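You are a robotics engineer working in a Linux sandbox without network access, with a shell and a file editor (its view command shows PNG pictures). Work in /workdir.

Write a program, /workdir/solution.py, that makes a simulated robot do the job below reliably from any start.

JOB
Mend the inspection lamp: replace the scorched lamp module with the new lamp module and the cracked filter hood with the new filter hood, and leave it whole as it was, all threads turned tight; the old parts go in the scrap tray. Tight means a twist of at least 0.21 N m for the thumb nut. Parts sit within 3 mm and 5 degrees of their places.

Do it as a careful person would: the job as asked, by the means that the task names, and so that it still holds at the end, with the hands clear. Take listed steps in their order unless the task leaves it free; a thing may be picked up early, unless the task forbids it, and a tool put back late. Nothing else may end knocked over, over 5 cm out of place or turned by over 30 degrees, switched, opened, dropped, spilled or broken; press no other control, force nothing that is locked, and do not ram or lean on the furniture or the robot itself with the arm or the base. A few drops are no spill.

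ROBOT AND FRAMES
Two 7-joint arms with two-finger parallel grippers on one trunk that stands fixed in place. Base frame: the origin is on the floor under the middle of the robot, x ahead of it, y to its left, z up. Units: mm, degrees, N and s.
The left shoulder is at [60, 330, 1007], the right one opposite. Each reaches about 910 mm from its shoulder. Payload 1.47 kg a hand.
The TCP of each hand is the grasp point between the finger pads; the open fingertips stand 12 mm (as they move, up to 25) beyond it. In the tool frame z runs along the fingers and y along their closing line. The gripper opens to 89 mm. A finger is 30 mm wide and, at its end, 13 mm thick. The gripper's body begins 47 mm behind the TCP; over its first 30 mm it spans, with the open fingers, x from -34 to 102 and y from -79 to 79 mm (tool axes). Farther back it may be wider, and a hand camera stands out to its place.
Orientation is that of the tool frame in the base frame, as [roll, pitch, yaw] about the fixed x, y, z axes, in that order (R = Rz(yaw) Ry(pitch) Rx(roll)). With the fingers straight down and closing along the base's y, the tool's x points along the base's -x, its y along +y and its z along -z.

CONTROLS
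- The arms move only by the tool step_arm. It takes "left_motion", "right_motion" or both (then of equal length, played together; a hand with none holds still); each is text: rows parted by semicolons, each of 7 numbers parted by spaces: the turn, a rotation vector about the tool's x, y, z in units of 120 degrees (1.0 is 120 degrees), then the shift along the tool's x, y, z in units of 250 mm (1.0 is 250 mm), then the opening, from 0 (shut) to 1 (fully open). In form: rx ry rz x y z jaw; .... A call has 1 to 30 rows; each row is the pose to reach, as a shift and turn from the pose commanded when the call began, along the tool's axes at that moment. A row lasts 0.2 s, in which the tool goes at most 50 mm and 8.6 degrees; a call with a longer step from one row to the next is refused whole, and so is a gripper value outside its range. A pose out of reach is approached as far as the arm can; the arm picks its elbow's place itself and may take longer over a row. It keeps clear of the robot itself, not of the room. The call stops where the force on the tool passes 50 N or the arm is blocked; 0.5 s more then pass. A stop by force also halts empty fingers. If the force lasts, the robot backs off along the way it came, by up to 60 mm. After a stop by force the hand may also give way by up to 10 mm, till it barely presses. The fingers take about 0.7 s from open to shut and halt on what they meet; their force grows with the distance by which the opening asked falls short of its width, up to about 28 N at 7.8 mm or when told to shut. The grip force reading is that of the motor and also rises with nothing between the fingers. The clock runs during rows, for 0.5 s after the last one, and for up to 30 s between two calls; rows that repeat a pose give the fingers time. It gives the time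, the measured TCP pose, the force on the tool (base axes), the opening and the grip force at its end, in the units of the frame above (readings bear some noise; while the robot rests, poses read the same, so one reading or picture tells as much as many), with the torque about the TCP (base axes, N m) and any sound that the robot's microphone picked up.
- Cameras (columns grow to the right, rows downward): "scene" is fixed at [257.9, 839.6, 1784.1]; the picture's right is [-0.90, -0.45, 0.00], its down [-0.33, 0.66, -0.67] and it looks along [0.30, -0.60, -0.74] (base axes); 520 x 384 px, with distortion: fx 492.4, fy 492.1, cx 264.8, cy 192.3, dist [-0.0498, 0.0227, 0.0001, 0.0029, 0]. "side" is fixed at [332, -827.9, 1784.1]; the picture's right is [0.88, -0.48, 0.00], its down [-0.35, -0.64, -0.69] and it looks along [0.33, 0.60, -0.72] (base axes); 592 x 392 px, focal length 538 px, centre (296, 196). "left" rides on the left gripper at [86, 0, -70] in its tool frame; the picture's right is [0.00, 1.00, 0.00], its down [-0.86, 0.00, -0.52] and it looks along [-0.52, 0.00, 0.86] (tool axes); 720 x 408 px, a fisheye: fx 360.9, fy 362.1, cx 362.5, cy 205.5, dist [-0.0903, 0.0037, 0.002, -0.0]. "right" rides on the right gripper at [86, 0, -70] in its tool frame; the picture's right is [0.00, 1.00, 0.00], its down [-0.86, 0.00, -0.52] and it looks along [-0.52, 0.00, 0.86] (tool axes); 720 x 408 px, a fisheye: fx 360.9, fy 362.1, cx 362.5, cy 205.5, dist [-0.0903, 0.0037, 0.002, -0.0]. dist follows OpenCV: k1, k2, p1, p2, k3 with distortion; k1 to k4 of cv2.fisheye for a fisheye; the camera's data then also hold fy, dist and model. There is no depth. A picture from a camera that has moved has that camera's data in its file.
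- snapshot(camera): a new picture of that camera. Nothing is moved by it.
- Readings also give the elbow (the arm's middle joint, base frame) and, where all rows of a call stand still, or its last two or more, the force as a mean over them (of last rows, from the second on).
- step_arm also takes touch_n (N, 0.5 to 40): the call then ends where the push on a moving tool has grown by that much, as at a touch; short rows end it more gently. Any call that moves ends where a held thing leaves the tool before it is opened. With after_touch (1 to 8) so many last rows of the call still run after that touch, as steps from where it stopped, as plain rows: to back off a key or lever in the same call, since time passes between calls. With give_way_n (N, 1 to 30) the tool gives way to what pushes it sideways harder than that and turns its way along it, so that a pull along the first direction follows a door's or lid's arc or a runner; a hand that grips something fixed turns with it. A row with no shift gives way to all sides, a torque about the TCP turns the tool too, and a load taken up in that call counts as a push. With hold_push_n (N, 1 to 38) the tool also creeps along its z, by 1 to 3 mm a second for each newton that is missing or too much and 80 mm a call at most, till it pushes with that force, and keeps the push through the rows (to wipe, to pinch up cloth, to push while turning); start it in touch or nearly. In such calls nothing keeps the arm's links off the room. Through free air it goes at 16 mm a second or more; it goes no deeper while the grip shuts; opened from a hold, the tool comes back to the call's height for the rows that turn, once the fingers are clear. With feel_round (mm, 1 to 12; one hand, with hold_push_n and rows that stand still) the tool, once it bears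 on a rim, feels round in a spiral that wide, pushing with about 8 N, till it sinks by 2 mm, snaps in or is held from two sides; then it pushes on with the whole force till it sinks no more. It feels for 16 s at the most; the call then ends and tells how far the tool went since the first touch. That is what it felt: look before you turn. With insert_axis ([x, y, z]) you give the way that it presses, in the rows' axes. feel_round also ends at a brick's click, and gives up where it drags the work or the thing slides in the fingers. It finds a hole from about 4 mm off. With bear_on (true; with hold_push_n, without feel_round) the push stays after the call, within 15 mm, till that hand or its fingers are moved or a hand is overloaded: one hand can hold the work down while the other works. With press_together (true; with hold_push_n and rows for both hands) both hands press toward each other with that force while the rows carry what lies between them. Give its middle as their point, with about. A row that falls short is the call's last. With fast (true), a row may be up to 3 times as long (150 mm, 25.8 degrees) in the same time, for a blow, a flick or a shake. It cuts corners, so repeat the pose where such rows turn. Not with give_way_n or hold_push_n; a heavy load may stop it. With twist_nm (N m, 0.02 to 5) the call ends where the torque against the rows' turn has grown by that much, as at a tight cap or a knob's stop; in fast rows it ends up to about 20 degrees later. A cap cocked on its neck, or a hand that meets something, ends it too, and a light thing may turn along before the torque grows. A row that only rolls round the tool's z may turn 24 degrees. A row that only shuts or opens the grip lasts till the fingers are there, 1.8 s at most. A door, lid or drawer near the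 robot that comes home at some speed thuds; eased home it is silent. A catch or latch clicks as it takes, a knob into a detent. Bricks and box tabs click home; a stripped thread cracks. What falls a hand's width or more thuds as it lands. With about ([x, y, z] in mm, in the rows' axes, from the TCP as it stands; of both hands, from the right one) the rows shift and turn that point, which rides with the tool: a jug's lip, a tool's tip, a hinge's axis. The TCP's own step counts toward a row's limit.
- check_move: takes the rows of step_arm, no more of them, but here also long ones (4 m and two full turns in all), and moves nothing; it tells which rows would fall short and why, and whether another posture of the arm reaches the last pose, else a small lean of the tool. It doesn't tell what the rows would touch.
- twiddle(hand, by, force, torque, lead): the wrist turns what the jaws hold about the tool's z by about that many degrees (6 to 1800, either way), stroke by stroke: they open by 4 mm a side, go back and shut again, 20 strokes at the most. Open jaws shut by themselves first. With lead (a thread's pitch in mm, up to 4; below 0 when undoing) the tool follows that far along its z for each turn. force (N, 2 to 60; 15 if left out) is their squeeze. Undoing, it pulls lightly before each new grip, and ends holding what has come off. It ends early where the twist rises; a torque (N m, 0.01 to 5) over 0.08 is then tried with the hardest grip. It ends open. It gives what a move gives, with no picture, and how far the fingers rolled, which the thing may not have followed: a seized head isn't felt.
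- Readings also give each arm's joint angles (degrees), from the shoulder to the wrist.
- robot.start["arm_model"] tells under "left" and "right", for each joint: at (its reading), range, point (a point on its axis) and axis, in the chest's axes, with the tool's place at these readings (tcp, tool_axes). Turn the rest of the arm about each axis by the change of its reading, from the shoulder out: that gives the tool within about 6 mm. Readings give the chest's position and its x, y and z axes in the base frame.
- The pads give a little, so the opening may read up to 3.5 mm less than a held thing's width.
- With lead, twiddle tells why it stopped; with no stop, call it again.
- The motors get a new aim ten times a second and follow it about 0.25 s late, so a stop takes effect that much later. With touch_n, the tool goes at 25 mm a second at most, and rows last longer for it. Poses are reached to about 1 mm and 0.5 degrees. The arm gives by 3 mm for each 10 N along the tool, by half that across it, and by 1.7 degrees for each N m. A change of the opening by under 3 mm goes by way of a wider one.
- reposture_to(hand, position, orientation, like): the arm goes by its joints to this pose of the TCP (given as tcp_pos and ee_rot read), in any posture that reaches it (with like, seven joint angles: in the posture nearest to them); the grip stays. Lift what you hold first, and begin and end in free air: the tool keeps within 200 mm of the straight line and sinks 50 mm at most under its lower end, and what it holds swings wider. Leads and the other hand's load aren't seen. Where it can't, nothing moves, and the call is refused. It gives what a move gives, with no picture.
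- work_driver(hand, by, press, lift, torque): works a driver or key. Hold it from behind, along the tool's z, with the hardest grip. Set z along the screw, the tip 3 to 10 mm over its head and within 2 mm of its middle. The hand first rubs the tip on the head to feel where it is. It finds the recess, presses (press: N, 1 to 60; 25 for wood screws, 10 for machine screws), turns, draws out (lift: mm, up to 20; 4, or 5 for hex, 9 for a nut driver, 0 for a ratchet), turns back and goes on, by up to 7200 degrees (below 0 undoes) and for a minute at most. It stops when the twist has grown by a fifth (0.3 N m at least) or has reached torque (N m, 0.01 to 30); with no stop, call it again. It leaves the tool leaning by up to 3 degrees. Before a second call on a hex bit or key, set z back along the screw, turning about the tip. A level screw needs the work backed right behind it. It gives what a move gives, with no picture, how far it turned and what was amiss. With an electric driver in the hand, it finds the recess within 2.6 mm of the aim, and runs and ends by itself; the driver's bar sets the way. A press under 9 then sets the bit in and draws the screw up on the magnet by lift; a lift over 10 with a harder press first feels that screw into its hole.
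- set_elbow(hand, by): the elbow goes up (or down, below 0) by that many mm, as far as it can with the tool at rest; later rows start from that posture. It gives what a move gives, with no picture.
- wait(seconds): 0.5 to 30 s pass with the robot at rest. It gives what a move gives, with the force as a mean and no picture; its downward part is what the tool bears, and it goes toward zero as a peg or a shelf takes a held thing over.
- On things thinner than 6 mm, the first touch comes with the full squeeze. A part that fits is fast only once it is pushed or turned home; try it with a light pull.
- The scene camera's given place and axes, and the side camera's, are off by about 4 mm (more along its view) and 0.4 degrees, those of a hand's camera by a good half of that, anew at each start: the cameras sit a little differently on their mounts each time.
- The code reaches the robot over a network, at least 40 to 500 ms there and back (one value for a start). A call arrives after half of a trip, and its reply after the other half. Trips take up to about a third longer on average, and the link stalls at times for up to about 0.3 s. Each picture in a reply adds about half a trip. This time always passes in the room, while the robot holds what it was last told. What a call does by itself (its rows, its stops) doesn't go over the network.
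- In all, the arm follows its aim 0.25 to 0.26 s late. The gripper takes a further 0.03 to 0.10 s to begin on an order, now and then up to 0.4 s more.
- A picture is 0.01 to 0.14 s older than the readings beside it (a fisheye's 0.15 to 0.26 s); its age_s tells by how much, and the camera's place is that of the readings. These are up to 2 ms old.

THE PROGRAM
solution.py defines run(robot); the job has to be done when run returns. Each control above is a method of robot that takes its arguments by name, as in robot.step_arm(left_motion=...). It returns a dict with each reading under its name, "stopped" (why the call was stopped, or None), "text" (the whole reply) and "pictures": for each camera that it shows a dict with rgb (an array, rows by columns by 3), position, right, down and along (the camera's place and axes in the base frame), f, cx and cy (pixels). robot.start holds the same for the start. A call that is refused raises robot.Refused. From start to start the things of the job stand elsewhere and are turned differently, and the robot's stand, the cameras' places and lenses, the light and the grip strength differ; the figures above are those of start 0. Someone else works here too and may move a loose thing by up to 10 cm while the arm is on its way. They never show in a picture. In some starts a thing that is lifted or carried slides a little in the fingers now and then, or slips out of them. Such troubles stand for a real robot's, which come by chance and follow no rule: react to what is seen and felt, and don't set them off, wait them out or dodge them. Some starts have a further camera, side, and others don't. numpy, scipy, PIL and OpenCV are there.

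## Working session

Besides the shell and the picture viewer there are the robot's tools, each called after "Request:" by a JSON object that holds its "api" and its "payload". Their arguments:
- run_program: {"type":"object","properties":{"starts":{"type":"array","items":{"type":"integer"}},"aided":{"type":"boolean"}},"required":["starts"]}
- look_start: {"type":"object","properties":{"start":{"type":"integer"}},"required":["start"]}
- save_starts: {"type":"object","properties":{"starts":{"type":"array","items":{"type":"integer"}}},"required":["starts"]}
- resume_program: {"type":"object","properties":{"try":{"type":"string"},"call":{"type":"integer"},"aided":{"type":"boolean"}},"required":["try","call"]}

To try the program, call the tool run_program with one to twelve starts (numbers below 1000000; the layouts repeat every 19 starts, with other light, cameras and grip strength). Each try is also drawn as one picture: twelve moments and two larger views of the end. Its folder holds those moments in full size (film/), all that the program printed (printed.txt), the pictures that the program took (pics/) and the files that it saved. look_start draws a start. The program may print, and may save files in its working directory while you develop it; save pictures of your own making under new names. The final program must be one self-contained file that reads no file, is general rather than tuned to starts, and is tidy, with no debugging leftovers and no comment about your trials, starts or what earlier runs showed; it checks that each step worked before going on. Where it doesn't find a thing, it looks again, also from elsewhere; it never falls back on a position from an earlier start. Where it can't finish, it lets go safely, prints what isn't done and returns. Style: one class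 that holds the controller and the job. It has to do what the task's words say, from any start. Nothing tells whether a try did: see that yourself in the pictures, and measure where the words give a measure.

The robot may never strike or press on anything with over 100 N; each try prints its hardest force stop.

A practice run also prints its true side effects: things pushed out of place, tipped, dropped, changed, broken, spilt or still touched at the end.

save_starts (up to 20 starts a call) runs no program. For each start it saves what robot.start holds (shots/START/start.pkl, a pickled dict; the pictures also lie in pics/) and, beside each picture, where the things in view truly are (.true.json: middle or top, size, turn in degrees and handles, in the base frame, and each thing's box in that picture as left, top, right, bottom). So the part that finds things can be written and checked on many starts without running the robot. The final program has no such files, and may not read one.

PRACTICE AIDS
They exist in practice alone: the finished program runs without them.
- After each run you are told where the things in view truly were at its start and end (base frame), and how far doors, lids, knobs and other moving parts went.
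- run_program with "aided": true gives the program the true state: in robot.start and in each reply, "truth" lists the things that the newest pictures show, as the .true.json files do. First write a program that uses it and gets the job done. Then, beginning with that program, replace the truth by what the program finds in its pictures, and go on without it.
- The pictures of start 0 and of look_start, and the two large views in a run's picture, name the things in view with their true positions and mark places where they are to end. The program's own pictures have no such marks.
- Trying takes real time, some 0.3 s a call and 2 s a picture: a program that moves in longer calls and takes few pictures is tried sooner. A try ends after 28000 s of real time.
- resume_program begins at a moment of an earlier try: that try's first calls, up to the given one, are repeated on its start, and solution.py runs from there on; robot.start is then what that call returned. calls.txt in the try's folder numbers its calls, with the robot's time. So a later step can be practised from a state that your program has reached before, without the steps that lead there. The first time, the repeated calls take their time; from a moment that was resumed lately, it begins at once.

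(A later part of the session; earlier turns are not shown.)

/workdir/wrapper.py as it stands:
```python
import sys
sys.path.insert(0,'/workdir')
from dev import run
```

```bash
cd /workdir && cat build.sh && wc -l src/*.py main.py dev.py wrapper.py && cat src/e_robot.py
```

```text
cd /workdir; cat src/a_*.py src/b_*.py src/c_*.py src/d_*.py src/e_*.py > main.py; python3 -m pyflakes main.py 2>/dev/null || python3 -m py_compile main.py
    85 src/a_geometry.py
   100 src/b_pictures.py
   121 src/c_edges.py
   135 src/d_parts.py
   868 src/e_robot.py
  1309 main.py
    68 dev.py
     3 wrapper.py
  2689 total

# ---------------------------------------------------------------- the robot and its job

SIDES = {"left": 1, "right": -1}
SHOULDER = (60.0, 330.0, 0.0)   # in the chest's axes, for the left arm
WRIST_BACK, WRIST_ASIDE = 246.8, 76.0
WORK_REACH, FULL_REACH = 638.0, 643.0    # from the shoulder to the wrist
ELBOW_OUT = [-105, 60, 135, 125, -40, 100, -80]    # a posture from which the arm can cross the body
FULL_OPENING = 89.0
TRAVEL_HEIGHT, SURVEY_HEIGHT = 150.0, 330.0    # of the TCP over the table
STROKE = (30.0, 300.0)          # wrist angles between which a nut is turned
TIGHT = 0.21                    # N m
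MAP_CELL, MAP_SIZE = 4.0, 301
NEAR_MISSES = [(0, 0, 0), (1.5, 0, 0), (-1.5, 0, 0), (0, 1.5, 0), (0, -1.5, 0)]
TRIES, STROKES = 12, 18


class LampRepair:
    """Controls the robot and does the job."""

    def __init__(self, robot):
        self.robot = robot
        self.reading = dict(robot.start)
        chest = frame(self.reading["chest position"], np.transpose(self.reading["chest axes"]))
        self.shoulder = {hand: apply(chest, np.multiply(SHOULDER, (1, side, 1))) for hand, side in SIDES.items()}
        self.aim = {hand: self.tool(hand) for hand in SIDES}
        self.opening = {hand: FULL_OPENING for hand in SIDES}
        self.mount = {hand: np.eye(4) for hand in SIDES}
        self.heard = ""
        self.lamp = make_part("lamp", dict(size=(230, 80, HOUSING_TOP), edges=self.lamp_edges, least=0.3))
        self.tray = make_part("scrap tray", TRAY)
        self.nuts = [make_part("thumb nut", NUT, seat=np.array([x, 0, NUT_SEAT])) for x in STUD_PLACES]
        self.old_hood = make_part("cracked hood", HOOD, seat=HOOD_SEAT * UP)
        self.new_hood = make_part("new hood", HOOD)
        self.old_module = make_part("scorched module", SCORCHED)
        self.new_module = make_part("new module", MODULE)
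        self.parts = [*self.nuts, self.old_hood, self.new_hood, self.old_module, self.new_module]
        self.socket = None
        self.bare = None
        self.map_corner = None
        self.bench_depth = None

    @property
    def table(self):
        return self.lamp.pose[2, 3]

    # ------------------------------------------------------------ moving

    def tool(self, hand):
        """The measured pose of a hand."""
        rotation = Rotation.from_euler("xyz", self.reading[f"{hand}_ee_rot"], degrees=True)
        return frame(self.reading[f"{hand}_tcp_pos"], rotation.as_matrix())

    def stretch(self, hand, tool):
        """How far the wrist is from the shoulder at this pose."""
        along = tool[:3, 2]
        back = tool[:3, 3] - WRIST_BACK * along - self.shoulder[hand]
        return np.hypot(norm(back - (back @ along) * along) - WRIST_ASIDE, back @ along)

    def reachable(self, hand, tool):
        """The pose, drawn toward the shoulder as far as the arm needs it."""
        for _ in range(8):
            back = (self.shoulder[hand] - tool[:3, 3]) * (1, 1, 0)
            tool = moved(tool, max(0.0, self.stretch(hand, tool) - FULL_REACH) * back / norm(back))
        return tool

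    def yaw_at(self, hand, position, wrist):
        """The tool's yaw at a wrist angle, which counts from the arm's own direction."""
        return heading(position - self.shoulder[hand]) + SIDES[hand] * wrist

    def nearest_hand(self, pose):
        return min(SIDES, key=lambda hand: norm(self.shoulder[hand][:2] - pose[:2, 3]))

    def load(self, hand):
        """The part that a hand holds, if any."""
        return next((part for part in self.parts if part.hand == hand), None)

    def held_pose(self, part):
        return self.tool(part.hand) @ inv(part.hold)

    def check_load(self, hand):
        """Break off whatever is going on if the fingers have lost their part."""
        part = self.load(hand)
        if part and self.reading[f"{hand}_width"] < part.size[1] / 2:
            part.pose, part.hand, part.seat = self.held_pose(part), None, None
            raise InterruptedError(f"the {part.name} has slipped out of the {hand} hand")

    def play(self, hand, poses, **options):
        """Go through the poses, one to a row. False if the hand was stopped or fell short on the way."""
        for first in range(0, len(poses), 30):
            steps = [inv(self.aim[hand]) @ pose for pose in poses[first:first + 30]]
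            rows = [[*Rotation.from_matrix(step[:3, :3]).as_rotvec(degrees=True) / 120, *step[:3, 3] / 250,
                     self.opening[hand] / FULL_OPENING] for step in steps]
            motion = ";".join(" ".join(f"{value:.5f}" for value in row) for row in rows)
            reply = self.robot.step_arm(**{f"{hand}_motion": motion}, **options)
            self.reading.update(reply)
            self.heard += "".join(line for line in reply["text"].splitlines() if line.startswith("heard"))
            through = not reply["stopped"] and "out of reach" not in reply["text"]
            asked, measured = self.aim[hand] @ steps[-1], self.tool(hand)
            if through and "hold_push_n" not in options:
                trust = 0.8 if norm(steps[-1][:3, 3]) > 20 else 0.35    # short moves mostly add scatter
                self.aim[hand] = moved(asked, trust * (measured - asked)[:3, 3])
            else:
                self.aim[hand] = measured
            self.check_load(hand)
            if not through:
                return False
        return True

    def move(self, hand, target, step=30.0, **options):
        """Go straight to a pose, turning the way that the wrist allows."""
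        start = self.aim[hand]
        (yaw_from, lean_from), (yaw_to, lean_to) = yaw_and_lean(start), yaw_and_lean(target)
        wrist = 180 + self.reading[f"{hand}_joint angles"][6]
        yaw_from = nearest_angle(yaw_from, self.yaw_at(hand, start[:3, 3], wrist))
        yaw_to = nearest_angle(yaw_to, self.yaw_at(hand, target[:3, 3], 160))
        shift = (target - start)[:3, 3]
        count = int(max(norm(shift) / step, np.hypot(yaw_to - yaw_from, norm(lean_to - lean_from)) / 8)) + 1
        poses = [self.reachable(hand, frame(start[:3, 3] + u * shift, tool_axes(yaw_from + u * (yaw_to - yaw_from))
                                            @ turn(*(lean_from + u * (lean_to - lean_from)))))
                 for u in np.arange(1, count + 1) / count]
        return self.play(hand, poses, **options)

    def shift(self, hand, by, **options):
        return self.move(hand, moved(self.aim[hand], by), **options)

    def grip(self, hand, opening):
        self.opening[hand] = opening
        self.play(hand, [self.aim[hand]])

    def rise(self, hand):
        """Go straight up to where the hand and its load clear the lamp."""
        missing = self.table + TRAVEL_HEIGHT - self.aim[hand][2, 3] if self.lamp.pose is not None else 0
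        return missing < 3 or self.shift(hand, missing * UP, step=20)

    def park(self, hand):
        """Take a hand out of the way, to its own side, with the elbow out."""
        pose = frame(self.shoulder[hand] + (290, 120 * SIDES[hand], 50), tool_axes(30 * SIDES[hand]))
        if apart(pose, self.aim[hand]) > 20:
            self.rise(hand)
            self.move(hand, pose)
        if np.abs(np.subtract(self.reading[f"{hand}_joint angles"], ELBOW_OUT)).max() > 45:
            self.reading.update(self.robot.reposture_to(hand=hand, position=self.reading[f"{hand}_tcp_pos"],
                                                        orientation=self.reading[f"{hand}_ee_rot"], like=ELBOW_OUT))
            self.aim[hand] = self.tool(hand)

    def travel(self, hand, tool):
        """Go over the top of things to a place above this pose, with the other hand out of the way."""
        self.park("left" if hand == "right" else "right")
        above = moved(tool, max(0.0, self.table + TRAVEL_HEIGHT - tool[2, 3]) * UP)
        if self.rise(hand) and self.move(hand, above):
            return True
        self.park(hand)
        return self.move(hand, above)

    def roll(self, hand, axis, angle, step, lead=0.0, **options):
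        """Turn the hand about an upright axis, rising by the lead for each turn to the left."""
        start, count = self.aim[hand], int(np.ceil(abs(angle) / step))
        poses = [upright(axis + lead * a / 360 * UP, a) @ frame(-axis) @ start
                 for a in angle * np.arange(1, count + 1) / count]
        return self.play(hand, poses, **options)

    # ------------------------------------------------------------ seeing

    def look(self, hand, masked=True):
        """A view from a hand's camera; as a rule without the fingers and what they hold."""
        self.reading.update(self.robot.wait(seconds=0.5))
        self.check_load(hand)
        view = make_view(self.robot.snapshot(camera=hand)["pictures"][hand])
        view.camera = view.camera @ self.mount[hand]
        if masked:
            hide_hand(view, self.tool(hand), self.reading[f"{hand}_width"])
            if self.load(hand):
                hide(view, apply(self.held_pose(self.load(hand)), body_points(self.load(hand)) * 1.08))
        return view

    def look_at(self, hand, point, rotation, place):
        """A view with the point at that place in the tool's frame, or as near as the arm can."""
        self.travel(hand, frame(point - rotation @ place, rotation))
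        return self.look(hand)

    def survey(self, hand, spots):
        """Views from high over these spots."""
        self.rise(hand)
        if not self.load(hand):
            self.opening[hand] = FULL_OPENING
        return [self.look_at(hand, np.array([x, y, self.table]), tool_axes(0), (-90, 0, SURVEY_HEIGHT))
                for x, y in spots]

    def on_show(self):
        """The parts that can be seen in the lamp."""
        fitted = [part for part in self.parts if part.seat is not None]
        covered = any(not part.round for part in fitted)
        return [part for part in fitted if not covered or part.seat[2] > SOCKET_FLOOR]

    def lamp_edges(self, eye):
        """The edge model of the lamp as it stands: its fitted parts and its bare studs."""
        pieces = [(part.edges, part.seat) for part in self.on_show()]
        pieces += [(stud_edges, np.array([x, 0, 0])) for x, nut in zip(STUD_PLACES, self.nuts) if nut.seat is None]
        return [(channel, rows + np.pad(place, (0, 6))) for edges, place in pieces for channel, rows in edges(eye - place)]

    def put_down(self, part, pose):
        """Note a part's pose; what the lamp or the tray carries goes along with it."""
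        for other in self.parts:
            if part is self.lamp and other.seat is not None:
                other.pose = pose @ frame(other.seat)
            elif part is self.tray and part.pose is not None and other.hand is None and self.in_tray(other):
                other.pose = pose @ inv(part.pose) @ other.pose
        part.pose = pose

    def over(self, thing, pose, margin=0.0):
        """Whether a pose lies over the lamp or the tray."""
        if thing.pose is None or pose is None:
            return False
        return np.all(np.abs((inv(thing.pose) @ pose)[:2, 3]) < np.divide(thing.size[:2], 2) + margin)

    def in_tray(self, part):
        return self.over(self.tray, part.pose, -10) and part.pose[2, 3] < self.table + TRAY_FLOOR + 25

    def guesses(self, view, part, level):
        """Poses that a view suggests for the part, turned as like the last known one as may be."""
        if part is self.lamp:
            poses = [upright(pose[:3, 3], heading((part.pose if piece.round else pose)[:, 0]))
                     for piece in self.on_show() for pose in guess_poses(view, piece, level + piece.seat[2])]
        else:
            poses = guess_poses(view, part, level)
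        last = 0.0 if part.pose is None else heading(part.pose[:, 0])
        poses = [upright(pose[:3, 3], last if part.round else nearest_angle(heading(pose[:, 0]), last, 180))
                 for pose in poses]
        if part is self.lamp:
            poses = [pose @ frame(-piece.seat) for pose in poses for piece in self.on_show()
                     if abs(pose[2, 3] - piece.seat[2] - level) < 1]
        return poses

    def track(self, views, part, rise=0.0):
        """Measure a part that is about where it was; `rise` is the doubt about its height."""
        starts = [part.pose] + [frame(pose[:3, 3], part.pose[:3, :3])
                                for pose in self.guesses(views[0], part, part.pose[2, 3])
                                if 1.5 < apart(pose, part.pose) < 15]
        freedom = (3, 3, rise, 0, 0, 0) if part.round else (3, 3, rise, 0, rise / 2, 3)
        found = max((fit(views, part.edges, start, freedom) for start in starts), key=lambda f: f.count)
        if found.share < part.least or found.count < 15 or found.doubt > 1.5:
            return False
        self.put_down(part, found.pose)
        return True

    def identify(self, views, part):
        """Find a part anywhere in the views: two of them must agree, and it must rest on something."""
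        loose = part is not self.lamp and part is not self.tray
        levels = (0, SOCKET_FLOOR + 4, NUT_SEAT) if loose and part.pose is not None else (0,)
        sights = [(view, pose) for view in views for level in levels
                  for pose in self.guesses(view, part, self.table + level)
                  if level == 0 or self.over(self.lamp, pose, 10)]
        twins = [other for other in self.parts
                 if other is not part and other.edges is part.edges and other.pose is not None]
        freedom = (6, 6, 10, 0, 0, 0) if part.round else (6, 6, 10, 3, 3, 5) if loose else (6, 6, 0, 0, 0, 5)
        matches = []
        for (first, pose), (second, other) in combinations(sights, 2):
            if (first is second or norm((pose - other)[:3, 3]) > 14
                    or any(norm((pose - known.pose)[:3, 3]) < 14 for known in matches)):
                continue
            found = fit([first, second], part.edges, pose, freedom, reach=8)
            height = found.pose[2, 3] - self.table
            rests = (-5 < height < 6 or self.over(self.tray, found.pose, 10) and 0 < height < 30
                     or self.over(self.lamp, found.pose, 10) and 0 < height < STUD_TOP + 5)
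            if (rests and found.share > part.least + 0.1 and found.doubt < 2.5
                    and all(apart(found.pose, twin.pose) > 20 for twin in twins)):
                floors = ([TRAY_FLOOR] if loose and self.over(self.tray, found.pose) else
                          LAMP_LEVELS if loose and self.over(self.lamp, found.pose) else [0.0])
                floor = min(floors, key=lambda level: abs(level - height))
                if abs(height - floor) < (3 if floors is LAMP_LEVELS else 6) and tilt(found.pose) < 4:
< truncated lines 283-576 >
...   view = self.look(part.hand)
            pixels = project(view, apply(place, self.footprint(part, 22)))
            if (sample(view.clear, pixels) > sample(bare_table(view), pixels)).mean() < 0.02:
                if abs(self.lower(part, place)) < 4.5:
                    self.release(part, place)
                    return
            places = [other for other in places if apart(other, place) > 45]

    def measure(self, thing, part, places):
        """Measure the lamp or the tray with the hand that holds the part, looking past it from the side."""
        for _ in range(2):
            _, place = self.best_place(part.hand, part, part.hold, places())
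            if place is None:
                break
            rotation = (place @ part.hold)[:3, :3]
            point, aside = apply(thing.pose, thing.size[2] * UP), np.sign(rotation[0, 1]) * (thing.size[1] / 2 + 55)
            if self.track([self.look_at(part.hand, point, rotation, (ahead, aside, 135)) for ahead in (45, -5)], thing):
                return True
            print(f"the {thing.name} is not where it was")
            self.search(thing)
        return False

    def bring(self, part, places, deliver, done):
        """Fetch and deliver a part until that is done, whatever goes wrong on the way."""
        for _ in range(TRIES):
            try:
                if done():
                    return
                if part.hand or self.fetch(part, places()):
                    deliver()
                if part.hand:
                    self.lay_on_table(part, self.table_places(part, self.aim[part.hand]))
            except InterruptedError as slip:
                print(slip)
                self.search(part)
        if not done():
            raise RuntimeError(f"the {part.name} could not be brought to its place")

    def set_aside(self, part):
        """Put a part on the table, near where it is."""
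        near = moved(part.pose, (-60, 0, 0))
        self.bring(part, lambda: self.table_places(part, near),
                   lambda: self.lay_on_table(part, self.table_places(part, near)),
                   lambda: part.hand is None and part.pose[2, 3] < self.table + 6)

    def scrap(self, part):
        """Put a part in the tray."""
        def places():
            return self.tray_places(part)

        def deliver():
            place = self.carry(part, places()) if self.measure(self.tray, part, places) else None
            if place is not None:
                self.sits_well(part)
                if self.lower(part, place) < 6:
                    self.release(part, place)

        self.bring(part, places, deliver, lambda: part.hand is None and self.in_tray(part))

    def fit_part(self, part, seat, seat_it):
        """Bring a part to its seat in the lamp; `seat_it` sets it in there."""
        def places():
            return [self.lamp.pose @ frame(seat)]

        def deliver():
            place = self.carry(part, places()) if self.measure(self.lamp, part, places) else None
            if place is not None and self.sits_well(part) and seat_it(part, place):
                part.seat = seat

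        self.bring(part, places, deliver, lambda: part.seat is not None)

    # ------------------------------------------------------------ the module and the hood

    def find_scorched(self):
        """See which of the three modules in the open lamp is the scorched one."""
        hand = self.nearest_hand(self.lamp.pose)
        self.opening[hand] = FULL_OPENING
        seats = [np.array([x, 0, SOCKET_FLOOR]) for x in SOCKET_PLACES]
        for ahead in (20, 60, -10):
            view = self.look_at(hand, apply(self.lamp.pose, HOUSING_TOP * UP), tool_axes(0), (ahead, 0, 140))
            tops = [apply(self.lamp.pose, arc(seat + 21 * UP, 9)[:, :3]) for seat in seats]
            light = [np.median(sample(view.rgb, project(view, top))) for top in tops]
            dullest, *sound = np.argsort(light)
            if light[dullest] < 0.6 * light[sound[0]]:
                self.socket = self.old_module.seat = seats[dullest]
                self.parts += [make_part("sound module", MODULE, seat=seats[k]) for k in sound]
                self.put_down(self.lamp, self.lamp.pose)
                self.track([view], self.lamp)
                return
            self.search(self.lamp)
        raise RuntimeError("no module looks scorched")

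    def push_down(self, part, place, force):
        """Push the held part toward its place, feeling round if it stays on a rim; gives the height left."""
        hand = part.hand
        self.play(hand, [self.aim[hand]] * 3, hold_push_n=force)
        if self.held_pose(part)[2, 3] - place[2, 3] > 4:
            self.play(hand, [self.aim[hand]] * 5, hold_push_n=force, feel_round=3.5)
        return self.held_pose(part)[2, 3] - place[2, 3]

    def press_in(self, module, place):
        """Press the held module into its socket till it snaps in."""
        entry, self.heard = HOUSING_TOP - SOCKET_FLOOR, ""
        if self.lower(module, place, entry) < entry + 4:
            for force in (15, 20):
                if "snap" not in self.heard:
                    self.push_down(module, place, force)
        return "snap" in self.heard and self.release(module, place)

    def set_over_studs(self, hood, place):
        """Ease the held hood down over both studs."""
        entry = STUD_TOP - NUT_SEAT + 4
        for miss in NEAR_MISSES:
            if self.lower(hood, place @ frame(miss), entry) < entry - 4:
                return self.release(hood, place)
            self.shift(hood.hand, 8 * UP, step=3)
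        return False

    # ------------------------------------------------------------ the thumb nuts

    def nut_grip(self, hand, underside, wrist):
        """The tool's pose for gripping a nut on a stud at that wrist angle."""
        return upright(underside, self.yaw_at(hand, underside, wrist)) @ grasp(self.nuts[0], *NUT["grasps"][0])

    def straddle(self, hand, nut, wrist):
        """Measure a nut on its stud from two sides and bring the open fingers down around it."""
        self.opening[hand] = nut.size[1] + 2 * GAP
        for _ in range(3):
            top = apply(nut.pose, nut.size[2] * UP)
            views = [self.look_at(hand, top, tool_axes(self.yaw_at(hand, top, angle)), (0, 0, 60))
                     for angle in (wrist + 180 * np.sign(165 - wrist), wrist)]
            if (self.track(views, self.lamp) and self.track(views, nut)
                    and self.move(hand, self.nut_grip(hand, nut.pose[:3, 3], wrist), step=4, touch_n=5)):
                return
            self.search(self.lamp)
        raise RuntimeError("the fingers do not get around a thumb nut")

    def grip_nut(self, hand, nut, wrist):
        """Swing the open fingers about a nut to that wrist angle and shut them."""
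        axis = nut.pose[:3, 3]
        now = self.yaw_at(hand, axis, 180 + self.reading[f"{hand}_joint angles"][6])
        swing = self.yaw_at(hand, axis, wrist) - nearest_angle(yaw_and_lean(self.aim[hand])[0], now)
        if abs(swing) > 5:
            self.roll(hand, axis, swing, 22.5)
        self.move(hand, self.nut_grip(hand, axis, wrist), step=2)
        self.grip(hand, 0.0)
        if not self.gripping(hand, nut):
            self.grip(hand, FULL_OPENING / 2)
            self.straddle(hand, nut, wrist)
            self.grip(hand, 0.0)

    def turn_nut(self, hand, nut, angle, step, **options):
        """Turn the gripped nut, following its thread; false if the twist stopped it."""
        before = self.tool(hand)
        through = self.roll(hand, nut.pose[:3, 3], angle, step, PITCH, **options)
        turned = nearest_angle(heading(self.tool(hand)[:, 0]) - heading(before[:, 0]), angle / 2)
        height = np.clip(nut.seat[2] + turned / 360 * PITCH, NUT_SEAT, NUT_SEAT + THREAD_LENGTH)
        nut.pose, nut.seat[2] = moved(nut.pose, (height - nut.seat[2]) * UP), height
        return through

    def take_nut_off(self, nut):
        """Turn a nut off its stud, stroke by stroke, and set it aside."""
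        hand = self.nearest_hand(nut.pose)
        first, last = STROKE[::SIDES[hand]]
        self.straddle(hand, nut, first)
        for _ in range(STROKES):
            self.grip_nut(hand, nut, first)
            self.turn_nut(hand, nut, abs(last - first), 22.5)
            if nut.seat[2] == NUT_SEAT + THREAD_LENGTH:
                if self.shift(hand, 4 * UP, step=0.8, touch_n=4):
                    nut.pose = upright(nut.pose[:3, 3] + 4 * UP, self.yaw_at(hand, nut.pose[:3, 3], last))
                    self.take_hold(hand, nut, grasp(nut, *NUT["grasps"][0]))
                    nut.seat = None
                    return self.set_aside(nut)
                self.move(hand, self.nut_grip(hand, nut.pose[:3, 3], last), step=2)
            self.grip(hand, nut.size[1] + 2 * GAP)
        raise RuntimeError("a thumb nut does not come off")

    def start_on_stud(self, nut, place):
        """Set the held nut over its stud, down to where the thread begins, and open the fingers."""
        hand, entry = nut.hand, STUD_TOP - NUT_SEAT - THREAD_LENGTH
        self.move(hand, moved(place @ nut.hold, 32 * UP), step=10, touch_n=6)
        foot = moved(place, (self.table - place[2, 3]) * UP)
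        stud = fit([self.look(hand)], stud_edges, foot, (1, 1, 0, 0, 0, 0), reach=2.5)
        if stud.share > 0.4:
            place = moved(place, (stud.pose - foot)[:3, 3])
        for miss in NEAR_MISSES:
            height = self.lower(nut, place @ frame(miss), entry)
            if 3 < height < entry + 3:
                height = self.push_down(nut, place, 8)
            if height < 3:
                nut.pose, nut.hand = upright([*self.held_pose(nut)[:2, 3], place[2, 3]]), None
                self.grip(hand, nut.size[1] + 2 * GAP)
                return True
            self.shift(hand, 8 * UP, step=3)
        return False

    def screw_down(self, nut):
        """Run the nut that sits on its stud down and tighten it; true if it is then tight on the hood."""
        hand = min(SIDES, key=lambda hand: apart(self.aim[hand], nut.pose))
        first, last = STROKE[::-SIDES[hand]]
        twists, tight = [TIGHT + extra for extra in (0.07, 0.07, 0.05, 0.03, 0.015)], False
        for _ in range(STROKES):
            self.grip_nut(hand, nut, first)
            if not self.turn_nut(hand, nut, -abs(last - first), 12, twist_nm=0.12):
                self.grip(hand, nut.size[1] + 2 * GAP)
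                self.grip_nut(hand, nut, (first + last) / 2)
                tight = not self.turn_nut(hand, nut, -40, 2, twist_nm=twists.pop(0))
            self.grip(hand, nut.size[1] + 2 * GAP)
            if tight or not twists:
                break
        self.shift(hand, 30 * UP, step=10)
        top = self.feel_height(hand, apply(nut.pose, nut.size[2] * UP))
        self.rise(hand)
        if top is not None:
            nut.seat[2] = np.clip(top - nut.size[2] - self.table, NUT_SEAT, NUT_SEAT + THREAD_LENGTH)
        self.put_down(self.lamp, self.lamp.pose)
        return tight and top is not None and nut.seat[2] < NUT_SEAT + 1.5

    def put_nut_on(self, nut, along):
        """Put a nut on the stud at that place along the lamp and tighten it; start afresh if it jams."""
        for attempt in range(3):
            if attempt:
                print("a thumb nut is not tight on the hood")
                self.take_nut_off(nut)
            self.fit_part(nut, np.array([along, 0, NUT_SEAT + THREAD_LENGTH]), self.start_on_stud)
            if self.screw_down(nut):
                return
        raise RuntimeError("a thumb nut does not get tight on the hood")

    # ------------------------------------------------------------ the job

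    def get_bearings(self):
        self.find_lamp()
        self.park("right")
        views = []
        for hand in ("right", "left"):
            for _ in range(3):
                survey = self.calibrate(hand)
                if survey:
                    views += survey
                    break
                self.search(self.lamp)
            else:
                raise RuntimeError(f"the {hand} hand does not find the lamp where its camera shows it")
        self.map_table(views)
        for part in (self.tray, self.new_hood, self.new_module):
            if not self.identify(views, part):
                self.search(part)

    def inspect(self):
        """Look once more at the lamp and at the old parts, which must still lie in the tray."""
        for things in ([self.lamp], [self.tray, self.old_hood, self.old_module]):
            x, y = things[0].pose[:2, 3]
            views = self.survey(self.nearest_hand(things[0].pose), [(x, y - 40), (x, y + 40)])
            for thing in things:
                if not self.track(views, thing):
                    self.search(thing)
        self.scrap(self.old_hood)
        self.scrap(self.old_module)

    def steps(self):
        return [("look the work over", self.get_bearings),
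                *[("take a thumb nut off", partial(self.take_nut_off, nut)) for nut in self.nuts[::-1]],
                ("put the cracked hood in the tray", partial(self.scrap, self.old_hood)),
                ("find the scorched module", self.find_scorched),
                ("put the scorched module in the tray", partial(self.scrap, self.old_module)),
                ("fit the new module", lambda: self.fit_part(self.new_module, self.socket, self.press_in)),
                ("fit the new hood", partial(self.fit_part, self.new_hood, HOOD_SEAT * UP, self.set_over_studs)),
                *[("put a thumb nut on and tighten it", partial(self.put_nut_on, nut, along))
                  for nut, along in zip(self.nuts[::-1], STUD_PLACES[::-1])],
                ("check the finished work", self.inspect)]

    def clear_hand(self, hand):
        """Set down what a hand still holds, or open it, and take it out of the way."""
        part = self.load(hand)
        if part:
            self.lay_on_table(part, self.table_places(part, self.aim[hand]))
        if part and part.hand:
            self.shift(hand, (self.table - self.held_pose(part)[2, 3] - 4) * UP, step=4, touch_n=4)
            self.let_go(part)
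        if self.opening[hand] == 0:
            self.grip(hand, self.reading[f"{hand}_width"] + 2 * GAP)
        self.park(hand)

    def run(self):
        steps = self.steps()
        try:
            while steps:
                steps[0][1]()
                steps.pop(0)
            print("the lamp is mended")
        except Exception as trouble:
            print(f"cannot go on: {trouble}")
            print("not done: " + "; ".join(name for name, _ in steps))
        for hand in sorted(SIDES, key=lambda hand: self.aim[hand][2, 3]):
            try:
                self.clear_hand(hand)
            except Exception as trouble:
                print(f"the {hand} hand is not clear: {trouble}")


def run(robot):
    LampRepair(robot).run()
```

```bash
cd /workdir && cat dev.py wrapper.py summ.py
```

```text
import sys,pickle,functools,traceback,time
sys.path.insert(0,'/workdir')
import numpy as np, main
from main import *
np.set_printoptions(suppress=True,precision=1,linewidth=200)
NAMES={'lamp':'lamp housing','cracked hood':'cracked filter hood','new hood':'filter hood','new module':'lamp module','scorched module':'scorched lamp module','sound module':'lamp module'}
class Proxy:
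    def __init__(s,r,out): s.r=r; s.start=r.start; s.Refused=r.Refused; s.truth=r.start.get('truth') or []; s.out=out; s.n=0; s.t=0
    def snapshot(s,camera):
        o=s.r.snapshot(camera=camera); s.n+=1; s.truth=o.get('truth') or []; s.pic=o['pictures'][camera]; return o
    def wait(s,seconds):
        o=s.r.wait(seconds=seconds); s.n+=1; s.t=o['time']; return o
    def reposture_to(s,**k):
        o=s.r.reposture_to(**k); s.n+=1; s.t=o['time']; s.out('   . %d reposture %s %s'%(s.n,k['hand'],o[k['hand']+'_joint angles'])); return o
    def step_arm(s,**k):
        o=s.r.step_arm(**k); s.n+=1; s.t=o['time']; h='left' if 'left_motion' in k else 'right'
        ex=[l[:130] for l in o['text'].split('\n') if l.startswith(('heard',h+' hand')) and 'as was asked' not in l]
        opt={a:b for a,b in k.items() if 'motion' not in a}
        s.out('   . %d %s n=%d %s z=%.1f w=%.1f F=%s Mz=%.2f %s %s'%(s.n,h[0],k[h+'_motion'].count(';')+1,opt or '',o[h+'_tcp_pos'][2],o[h+'_width'],np.array(o[h+'_wrist_force']),o[h+'_moment'][2],(o['stopped'] or '')[:70 if 'twist_nm' not in k and 'feel_round' not in k else 400],ex or '')+' q=%s'%np.round(o[h+'_joint angles']).astype(int))
        return o
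class Dev(LampRepair):
    def __init__(s,robot):
        s.f=open('trace.txt','w'); s.log=[]; s.depth=0; s.stack=[]
        super().__init__(Proxy(robot,s.out))
    def out(s,t): s.f.write('%6.1f %s\n'%(s.robot.t,t)); s.f.flush()
    def err(s,part,pose=None):
        pose=part.pose if pose is None else pose
        if pose is None: return ''
        h={'lamp':85}.get(part.name,part.size[2]); c=apply(pose,[0,0,h/2])
        T=[t for t in s.robot.truth if t['name']==NAMES.get(part.name,part.name)]
        if not T: return 'at %s'%c
        t=min(T,key=lambda t:norm(c-t['centre'])); return 'at %s err %s tilt %s%s'%(c,c-t['centre'],t.get('tilt'),'' if part.round or part is s.tray else ' dyaw %.1f'%nearest_angle(heading(pose[:,0])-t['yaw'],0,180))
    def look(s,hand,masked=True):
        v=super().look(hand,masked)
        s.log.append(dict(n=s.robot.n,tag='/'.join(s.stack),hand=hand,pic={k:x for k,x in s.robot.pic.items() if k!='rgb'},tool=s.tool(hand),width=s.reading[hand+'_width'],truth=s.robot.truth,mount=s.mount[hand],lamp=s.lamp.pose,parts=[(p.name,p.pose,p.hand,p.hold,p.seat) for p in s.parts]))
        return v
def wrap(name):
    f=getattr(LampRepair,name)
    @functools.wraps(f)
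    def g(s,*a,**k):
        parts=[x for x in a if isinstance(x,SimpleNamespace) and hasattr(x,'name')]; p=parts[0] if parts else None
        big=name not in('track','sits_well','identify','plan','feel_height')
        if big: s.out('>'+name+' '+(p.name if p else ' '.join(x for x in a if isinstance(x,str))))
        s.stack.append(name); t0=time.process_time()
        try: r=f(s,*a,**k)
        except Exception as e:
            if not getattr(e,'seen',0): e.seen=1; s.out('EXC %r'%e+('' if isinstance(e,(InterruptedError,RuntimeError)) else traceback.format_exc()))
            raise
        finally: s.stack.pop()
        if name=='plan':
            if 'table_places' not in s.stack: s.out(' plan %s %.1fs'%(r and (r[0],round(heading(r[1][:,0])),r[2]),time.process_time()-t0))
            return r
        if name=='calibrate': p=s.lamp
        txt='' if p is None else p.name+' '+s.err(p,s.tool(p.hand)@inv(p.hold) if p.hand else None)+(' hold %s'%inv(p.hold)[:3,3] if p.hand else '')
        s.out('<%s %s %s %s'%(name,r if isinstance(r,(bool,float,np.bool_,type(None))) else '',txt,LAST[0] if not big else ''))
        return r
    setattr(Dev,name,g)
LAST=['']; _fit=main.fit
def fit2(*a,**k):
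    f=_fit(*a,**k); LAST[0]=(LAST[0][-36:] if LAST[0] else '')+' [%.2f %d]'%(f.share,f.count); return f
main.fit=fit2
for n in WRAP if 'WRAP' in dir() else 'calibrate track identify search plan table_places sits_well close_on lift fetch lower release lay_on_table measure find_scorched take_nut_off straddle press_in push_down set_over_studs start_on_stud screw_down feel_height set_upright inspect'.split():
    if hasattr(LampRepair,n): wrap(n)
def run(robot):
    s=Dev(robot)
    try: s.run()
    except Exception: print(traceback.format_exc()[-900:]); s.out(traceback.format_exc())
    finally: pickle.dump(s.log,open('log.pkl','wb')); print('time',s.robot.t)
import sys
sys.path.insert(0,'/workdir')
from dev import run
import sys,re,glob
# condensed view of a run's traces
run=sys.argv[1]; pat=re.compile(sys.argv[2] if len(sys.argv)>2 else 'False|<lower|<search|Traceback|Error')
for d in sorted(glob.glob(f'runs/{run}*')):
    print('==',d)
    for l in open(d+'/trace.txt'):
        if pat.search(l): print(re.sub(r'(\.\d\d)\d+',r'\1',l.rstrip())[:int(sys.argv[3]) if len(sys.argv)>3 else 130])
```

```bash
cd /workdir && sed -n 280,580p src/e_robot.py
```

```text
    def search(self, part):
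        """Look for a part where it was last seen, then all over the table."""
        last = (self.lamp if part.pose is None else part).pose
        hand, (x, y) = self.nearest_hand(last), last[:2, 3]
        rounds = [(hand, [(x, y - 60), (x, y + 60)]), (hand, [(x + 70, y + 60), (x + 70, y - 60)])]
        x, y = self.lamp.pose[:2, 3]
        for ahead, hand in product((0, 110, -90), sorted(SIDES, key=lambda other: other != hand)):
            rounds.append((hand, [(x + ahead, y + SIDES[hand] * aside) for aside in (0, 130, 260)]))
        for hand, spots in rounds:
            views = self.survey(hand, spots)
            if part is not self.lamp and not self.track(views, self.lamp):
                self.identify(views, self.lamp)
            if self.identify(views, part):
                return
        raise RuntimeError(f"the {part.name} is nowhere to be seen")

    def find_lamp(self):
        """Find the lamp in the first pictures, or else by looking about with both hands."""
        views = [make_view(picture) for picture in self.robot.start["pictures"].values()]
        for ahead, inward_by in product((360, 460, 260), (170, 40)):
            pose = locate_lamp(views)
            if pose is not None:
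                return self.put_down(self.lamp, pose)
            views = views[:4]
            for hand, side in SIDES.items():
                self.move(hand, frame(self.shoulder[hand] + (ahead, -side * inward_by, 90), tool_axes(0)))
                views.append(self.look(hand))
        raise RuntimeError("the lamp is nowhere to be seen")

    def feel_height(self, hand, point):
        """The height at which the shut fingertips touch the top that is at about this point."""
        self.grip(hand, 0.0)
        tool = frame(point + fingertip(0) * UP, self.aim[hand][:3, :3])
        self.move(hand, moved(tool, 20 * UP), step=5, touch_n=5)
        if self.move(hand, moved(tool, -16 * UP), step=2, touch_n=4):
            return None
        self.shift(hand, 3 * UP)
        self.shift(hand, -6 * UP, step=0.6, touch_n=4)
        return self.tool(hand)[2, 3] - fingertip(0)

    def calibrate(self, hand):
        """Survey this hand's side, and measure its camera's mount and the lamp by eye and touch."""
        self.mount[hand] = np.eye(4)
        x, y = self.lamp.pose[:2, 3]
        views = self.survey(hand, [(x, y + SIDES[hand] * aside) for aside in (230, 80)])
        self.put_down(self.lamp, fit(views, self.lamp.edges, self.lamp.pose, (15, 15, 15, 0, 0, 4), reach=14).pose)
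        nut = min(self.nuts, key=lambda nut: norm(nut.pose[:2, 3] - self.shoulder[hand][:2]))
        top = apply(nut.pose, nut.size[2] * UP)
        views += [self.look_at(hand, top, tool_axes(self.yaw_at(hand, top, wrist)), (0, 0, 75))
                  for wrist in (30, 120, 210, 300)]
        found = fit(views, self.lamp.edges, self.lamp.pose, (9, 9, 9, 0, 0, 3), 7, (2, 2, 0, 0.25, 0.25, 0.25))
        self.put_down(self.lamp, found.pose)
        top = apply(nut.pose, nut.size[2] * UP)
        height = self.feel_height(hand, top) if found.share > 0.5 else None
        self.rise(hand)
        if height is None:
            return None
        found = fit(views, self.lamp.edges, moved(found.pose, (height - top[2]) * UP), (3, 3, 0, 0, 0, 1), 7,
                    (2, 2, 4, 0.25, 0.25, 0.25))
        self.mount[hand] = found.mount
        self.put_down(self.lamp, found.pose)
        for view in views:
            view.camera = view.camera @ found.mount
        return views[:2]

    def map_table(self, views):
        """Note where these views show bare table; far behind the lamp, tall things may stand."""
        self.map_corner = self.lamp.pose[:3, 3] - MAP_CELL * (MAP_SIZE // 2) * np.array([1, 1, 0])
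        self.bench_depth = self.lamp.pose[0, 3] + 130
        cells = MAP_CELL * np.arange(MAP_SIZE)
        points = self.map_corner + box_points(cells, cells, [0])
        self.bare = np.any([sample(bare_table(view), project(view, points).reshape(MAP_SIZE, MAP_SIZE, 2))
                            for view in views], axis=0).astype(np.uint8)

    def map_cells(self, points):
        return tuple(np.clip(np.round((points - self.map_corner)[:, :2] / MAP_CELL), 0, MAP_SIZE - 1).astype(int).T)

    # ------------------------------------------------------------ planning

    def obstacles(self, ignoring):
        """The known things as upright prisms: x, y, yaw, half length, half width, rounding, top."""
        things = [(self.lamp.pose, *self.lamp.size[:2], 0, HOUSING_TOP)]
        things += [(self.lamp.pose @ frame([x, 0, 0]), 0, 0, 8, STUD_TOP) for x in STUD_PLACES]
        length, width, height = self.tray.size
        for side in (-1, 1):
            things.append((self.tray.pose @ frame([side * (length / 2 - 3.5), 0, 0]), 7, width, 0, height))
            things.append((self.tray.pose @ frame([0, side * (width / 2 - 3.5), 0]), length, 7, 0, height))
        for part in self.parts:
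            if part is not ignoring and part.pose is not None:
                length, width, height = part.size
                things.append((part.pose, *((0, 0, width / 2) if part.round else (length, width, 0)), height))
        return np.array([(*pose[:2, 3], np.radians(heading(pose[:, 0])), length / 2, width / 2, rounding,
                          pose[2, 3] + height) for pose, length, width, rounding, height in things])

    @staticmethod
    def clearances(points, obstacles):
        """The least distance from the points to each obstacle."""
        x, y, yaw, half_length, half_width, rounding, top = obstacles.T[:, :, None]
        dx, dy = points[:, 0] - x, points[:, 1] - y
        along = np.maximum(np.abs(dx * np.cos(yaw) + dy * np.sin(yaw)) - half_length, 0)
        across = np.maximum(np.abs(dy * np.cos(yaw) - dx * np.sin(yaw)) - half_width, 0)
        return np.hypot(np.maximum(np.hypot(along, across) - rounding, 0), np.maximum(points[:, 2] - top, 0)).min(axis=1)

    def best_place(self, hand, part, hold, places):
        """Of these poses of the part and their like-looking turns, the easiest for the hand, with its cost."""
        obstacles, points = self.obstacles(part), hand_points(part.size[1])
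        turns = [upright((0, 0, 0), yaw) for yaw in range(0, 360, 15 if part.round else 180)]
        best = np.inf, None
        for rank, place in enumerate(places):
            for pose in (place @ turned for turned in turns):
                tool = pose @ hold
                stretch = self.stretch(hand, tool)
                if stretch > WORK_REACH:
                    continue
                wrist = nearest_angle(SIDES[hand] * (heading(-tool[:, 0]) - self.yaw_at(hand, tool[:3, 3], 0)), 160)
                cost = 0.2 * rank + max(0, stretch - 600) / 10 + abs(wrist - 60) / 30 + 6 * (not 10 < wrist < 330)
                if cost < best[0]:
                    outside = apply(tool, points)
                    room = self.clearances(outside, obstacles)
                    cost += np.maximum(15 - room, 0).sum() if room.min() > 1.5 else np.inf
                    cost += 0.1 * max(0, outside[:, 0].max() - self.bench_depth)
                    best = min(best, (cost, pose), key=lambda option: option[0])
        return best

    def plan(self, part, pose, places, grasps):
        """The hand, the turned pose and the grasp that best take the part from the pose to one of the places."""
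        best_cost, best = np.inf, None
        for (lean, side_lean, tip_height), hand in product(grasps, SIDES):
            cost = 0.7 * abs(lean) + 1.5 * abs(side_lean)
            if cost < best_cost:
                to_take, turned = self.best_place(hand, part, grasp(part, lean, side_lean, tip_height), [pose])
                cost += to_take
            if cost < best_cost:
                cost += self.best_place(hand, part, grasp(part, lean, 0, tip_height), places)[0]
            if cost < best_cost:
                best_cost, best = cost, (hand, turned, (lean, side_lean, tip_height))
        return best

    def has_room(self, part, pose, margin):
        return self.clearances(apply(pose, body_points(part)), self.obstacles(part)).min() > margin

    @staticmethod
    def footprint(part, margin):
        """Points that cover the part's underside and a margin around it."""
        length, width = np.divide(part.size[:2], 2) + margin
        points = box_points(np.arange(-length, length, 3), np.arange(-width, width, 3), [0])
        return points[norm(points, axis=1) < width] if part.round else points

    def table_places(self, part, near, fits=lambda pose: True, count=20):
        """Free places on the table, no farther from the robot than the lamp, the nearest first."""
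        footprint = self.footprint(part, 30)
        spots = self.lamp.pose[:3, 3] + box_points(np.arange(-260, 41, 20), np.arange(-440, 441, 20), [0])
        places = []
        for spot, yaw in product(sorted(spots, key=lambda spot: norm(spot[:2] - near[:2, 3])),
                                 [0] if part.round else (90, 45, 135, 0)):
            pose = upright(spot, yaw)
            if (self.bare[self.map_cells(apply(pose, footprint))].mean() > 0.995 and self.has_room(part, pose, 30)
                    and not self.over(self.tray, pose) and fits(pose)):
                places.append(pose)
                if len(places) == count:
                    break
        return places

    def tray_places(self, part):
        """Places in the tray that leave room for the other old part."""
        spots = product((0, -30, 30, -60, 60, -90, 90), (-39, 39, 0)) if part.round else ((0, -16), (0, 16))
        places = [self.tray.pose @ frame([x, y, TRAY_FLOOR]) for x, y in spots]
        return [pose for pose in places if self.has_room(part, pose, 8)]

    # ------------------------------------------------------------ picking and placing

    def gripping(self, hand, part):
        return -4.5 < self.reading[f"{hand}_width"] - part.size[1] < 2.5

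    def take_hold(self, hand, part, hold):
        """Note that the shut fingers have the part, centred between them and squared up as in `hold`."""
        in_hand = inv(self.tool(hand)) @ part.pose
        part.hand, part.hold = hand, inv(frame(in_hand[:3, 3] * (1, 0, 1), hold[:3, :3].T))

    def let_go(self, part):
        """Open the fingers and go up; the part is taken to stay where the hand had it."""
        hand = part.hand
        part.pose, part.hand = self.held_pose(part), None
        self.grip(hand, part.size[1] + 2 * GAP)
        self.rise(hand)

    def sits_well(self, part):
        """See how the held part sits in the fingers; true if squarely and deep enough to be fitted."""
        view, expected = self.look(part.hand, masked=False), self.held_pose(part)
        found = max((fit([view], part.edges, moved(expected, -slide * UP), part.play, reach=3)
                     for slide in (0, 3, 6, 9, 12)), key=lambda f: f.count)
        if found.share < part.least:
            return False
        part.hold = inv(found.pose) @ self.tool(part.hand)
        overlap = part.size[2] - apply(part.hold, hand_points(part.size[1]))[:, 2].min()
        return self.gripping(part.hand, part) and overlap > 5

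    def close_on(self, hand, part, hold):
        """Come down over a part, following it by eye, and shut the fingers on it."""
        self.opening[hand] = part.size[1] + 2 * GAP
        self.travel(hand, part.pose @ hold)
        for height in (part.size[2] + 8, 0.0, None):
            before = part.pose
            if not self.track([self.look(hand)], part) or apart(before, part.pose) > (8 if height else 3):
                break
            if height is None:
                self.move(hand, part.pose @ hold, step=2)
                self.grip(hand, 0.0)
                if self.gripping(hand, part):
                    return True
                self.grip(hand, part.size[1] + 2 * GAP)
            elif not self.move(hand, moved(part.pose @ hold, height * UP), step=10 if height else 3, touch_n=5):
                break
        print(f"the {part.name} is not where it was")
        self.search(part)
        return False

    def lift(self, part):
        """Draw the gripped part up, unless it sticks."""
        hand = part.hand
        if not self.shift(hand, 24 * UP, step=2.5, touch_n=part.pull):
            print(f"the {part.name} does not come free")
            self.move(hand, part.pose @ part.hold, step=2, touch_n=5)
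            self.let_go(part)
            return False
        part.seat = None
        self.rise(hand)
        self.sits_well(part)
        return True

    def fetch(self, part, places):
        """Pick a part up so that it can go to one of the places; if no grasp does that, move it nearer."""
        choice, stops = self.plan(part, part.pose, places, part.grasps), None
        if choice is None and places:
            plain = [g for g in part.grasps if g[1] == 0 and (g[0] == 0 or not part.round)]
            stops = self.table_places(part, frame((part.pose + places[0])[:3, 3] / 2),
                                      lambda pose: self.plan(part, pose, places, plain))
            choice = self.plan(part, part.pose, stops, part.grasps)
        if choice is None:
            print(f"no hand can take the {part.name} from where it seems to be")
            self.search(part)
            return False
        hand, part.pose, (lean, side_lean, tip_height) = choice
        if not self.close_on(hand, part, grasp(part, lean, side_lean, tip_height)):
            return False
        self.take_hold(hand, part, grasp(part, lean, 0, tip_height))
        if self.lift(part) and stops:
            self.lay_on_table(part, stops)
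        return part.hand is not None

    def carry(self, part, places):
        """Carry the held part over the easiest of the places and give that place; None if that fails."""
        _, place = self.best_place(part.hand, part, part.hold, places)
        return place if place is not None and self.travel(part.hand, place @ part.hold) else None

    def lower(self, part, place, entry=0.0):
        """Lower the held part till it touches, and give how far over the place it is then.

        `entry` is the height at which it may first meet something.
        """
        hand = part.hand
        if self.move(hand, moved(place @ part.hold, (entry + 14) * UP), step=10, touch_n=6):
            self.sits_well(part)
            self.move(hand, moved(place @ part.hold, (entry + 4) * UP), step=4, touch_n=5)
            self.move(hand, moved(place @ part.hold, -4 * UP), step=1.2, touch_n=4)
        return self.held_pose(part)[2, 3] - place[2, 3]

    def release(self, part, place):
        """Let the part go and see that it has come to rest at the place."""
        hand = part.hand
        self.let_go(part)
        part.pose = place
        if not (self.track([self.look(hand)], part, rise=0 if part.round else 2)
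                and norm((part.pose - place)[:3, 3]) < 3):
            self.search(part)
        return apart(part.pose, place) < 3.5 and abs(part.pose[2, 3] - place[2, 3]) < 3

    def lay_on_table(self, part, places):
        """Lay the held part on one of these places, after a last look that it is bare."""
        while places:
            place = self.carry(part, places)
            if place is None:
                break
            self.sits_well(part)
            view = self.look(part.hand)
            pixels = project(view, apply(place, self.footprint(part, 22)))
            if (sample(view.clear, pixels) > sample(bare_table(view), pixels)).mean() < 0.02:
                if abs(self.lower(part, place)) < 4.5:
                    self.release(part, place)
                    return
            places = [other for other in places if apart(other, place) > 45]

    def measure(self, thing, part, places):
        """Measure the lamp or the tray with the hand that holds the part, looking past it from the side."""
        for _ in range(2):
            _, place = self.best_place(part.hand, part, part.hold, places())
            if place is None:
                break
            rotation = (place @ part.hold)[:3, :3]
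            point, aside = apply(thing.pose, thing.size[2] * UP), np.sign(rotation[0, 1]) * (thing.size[1] / 2 + 55)
```

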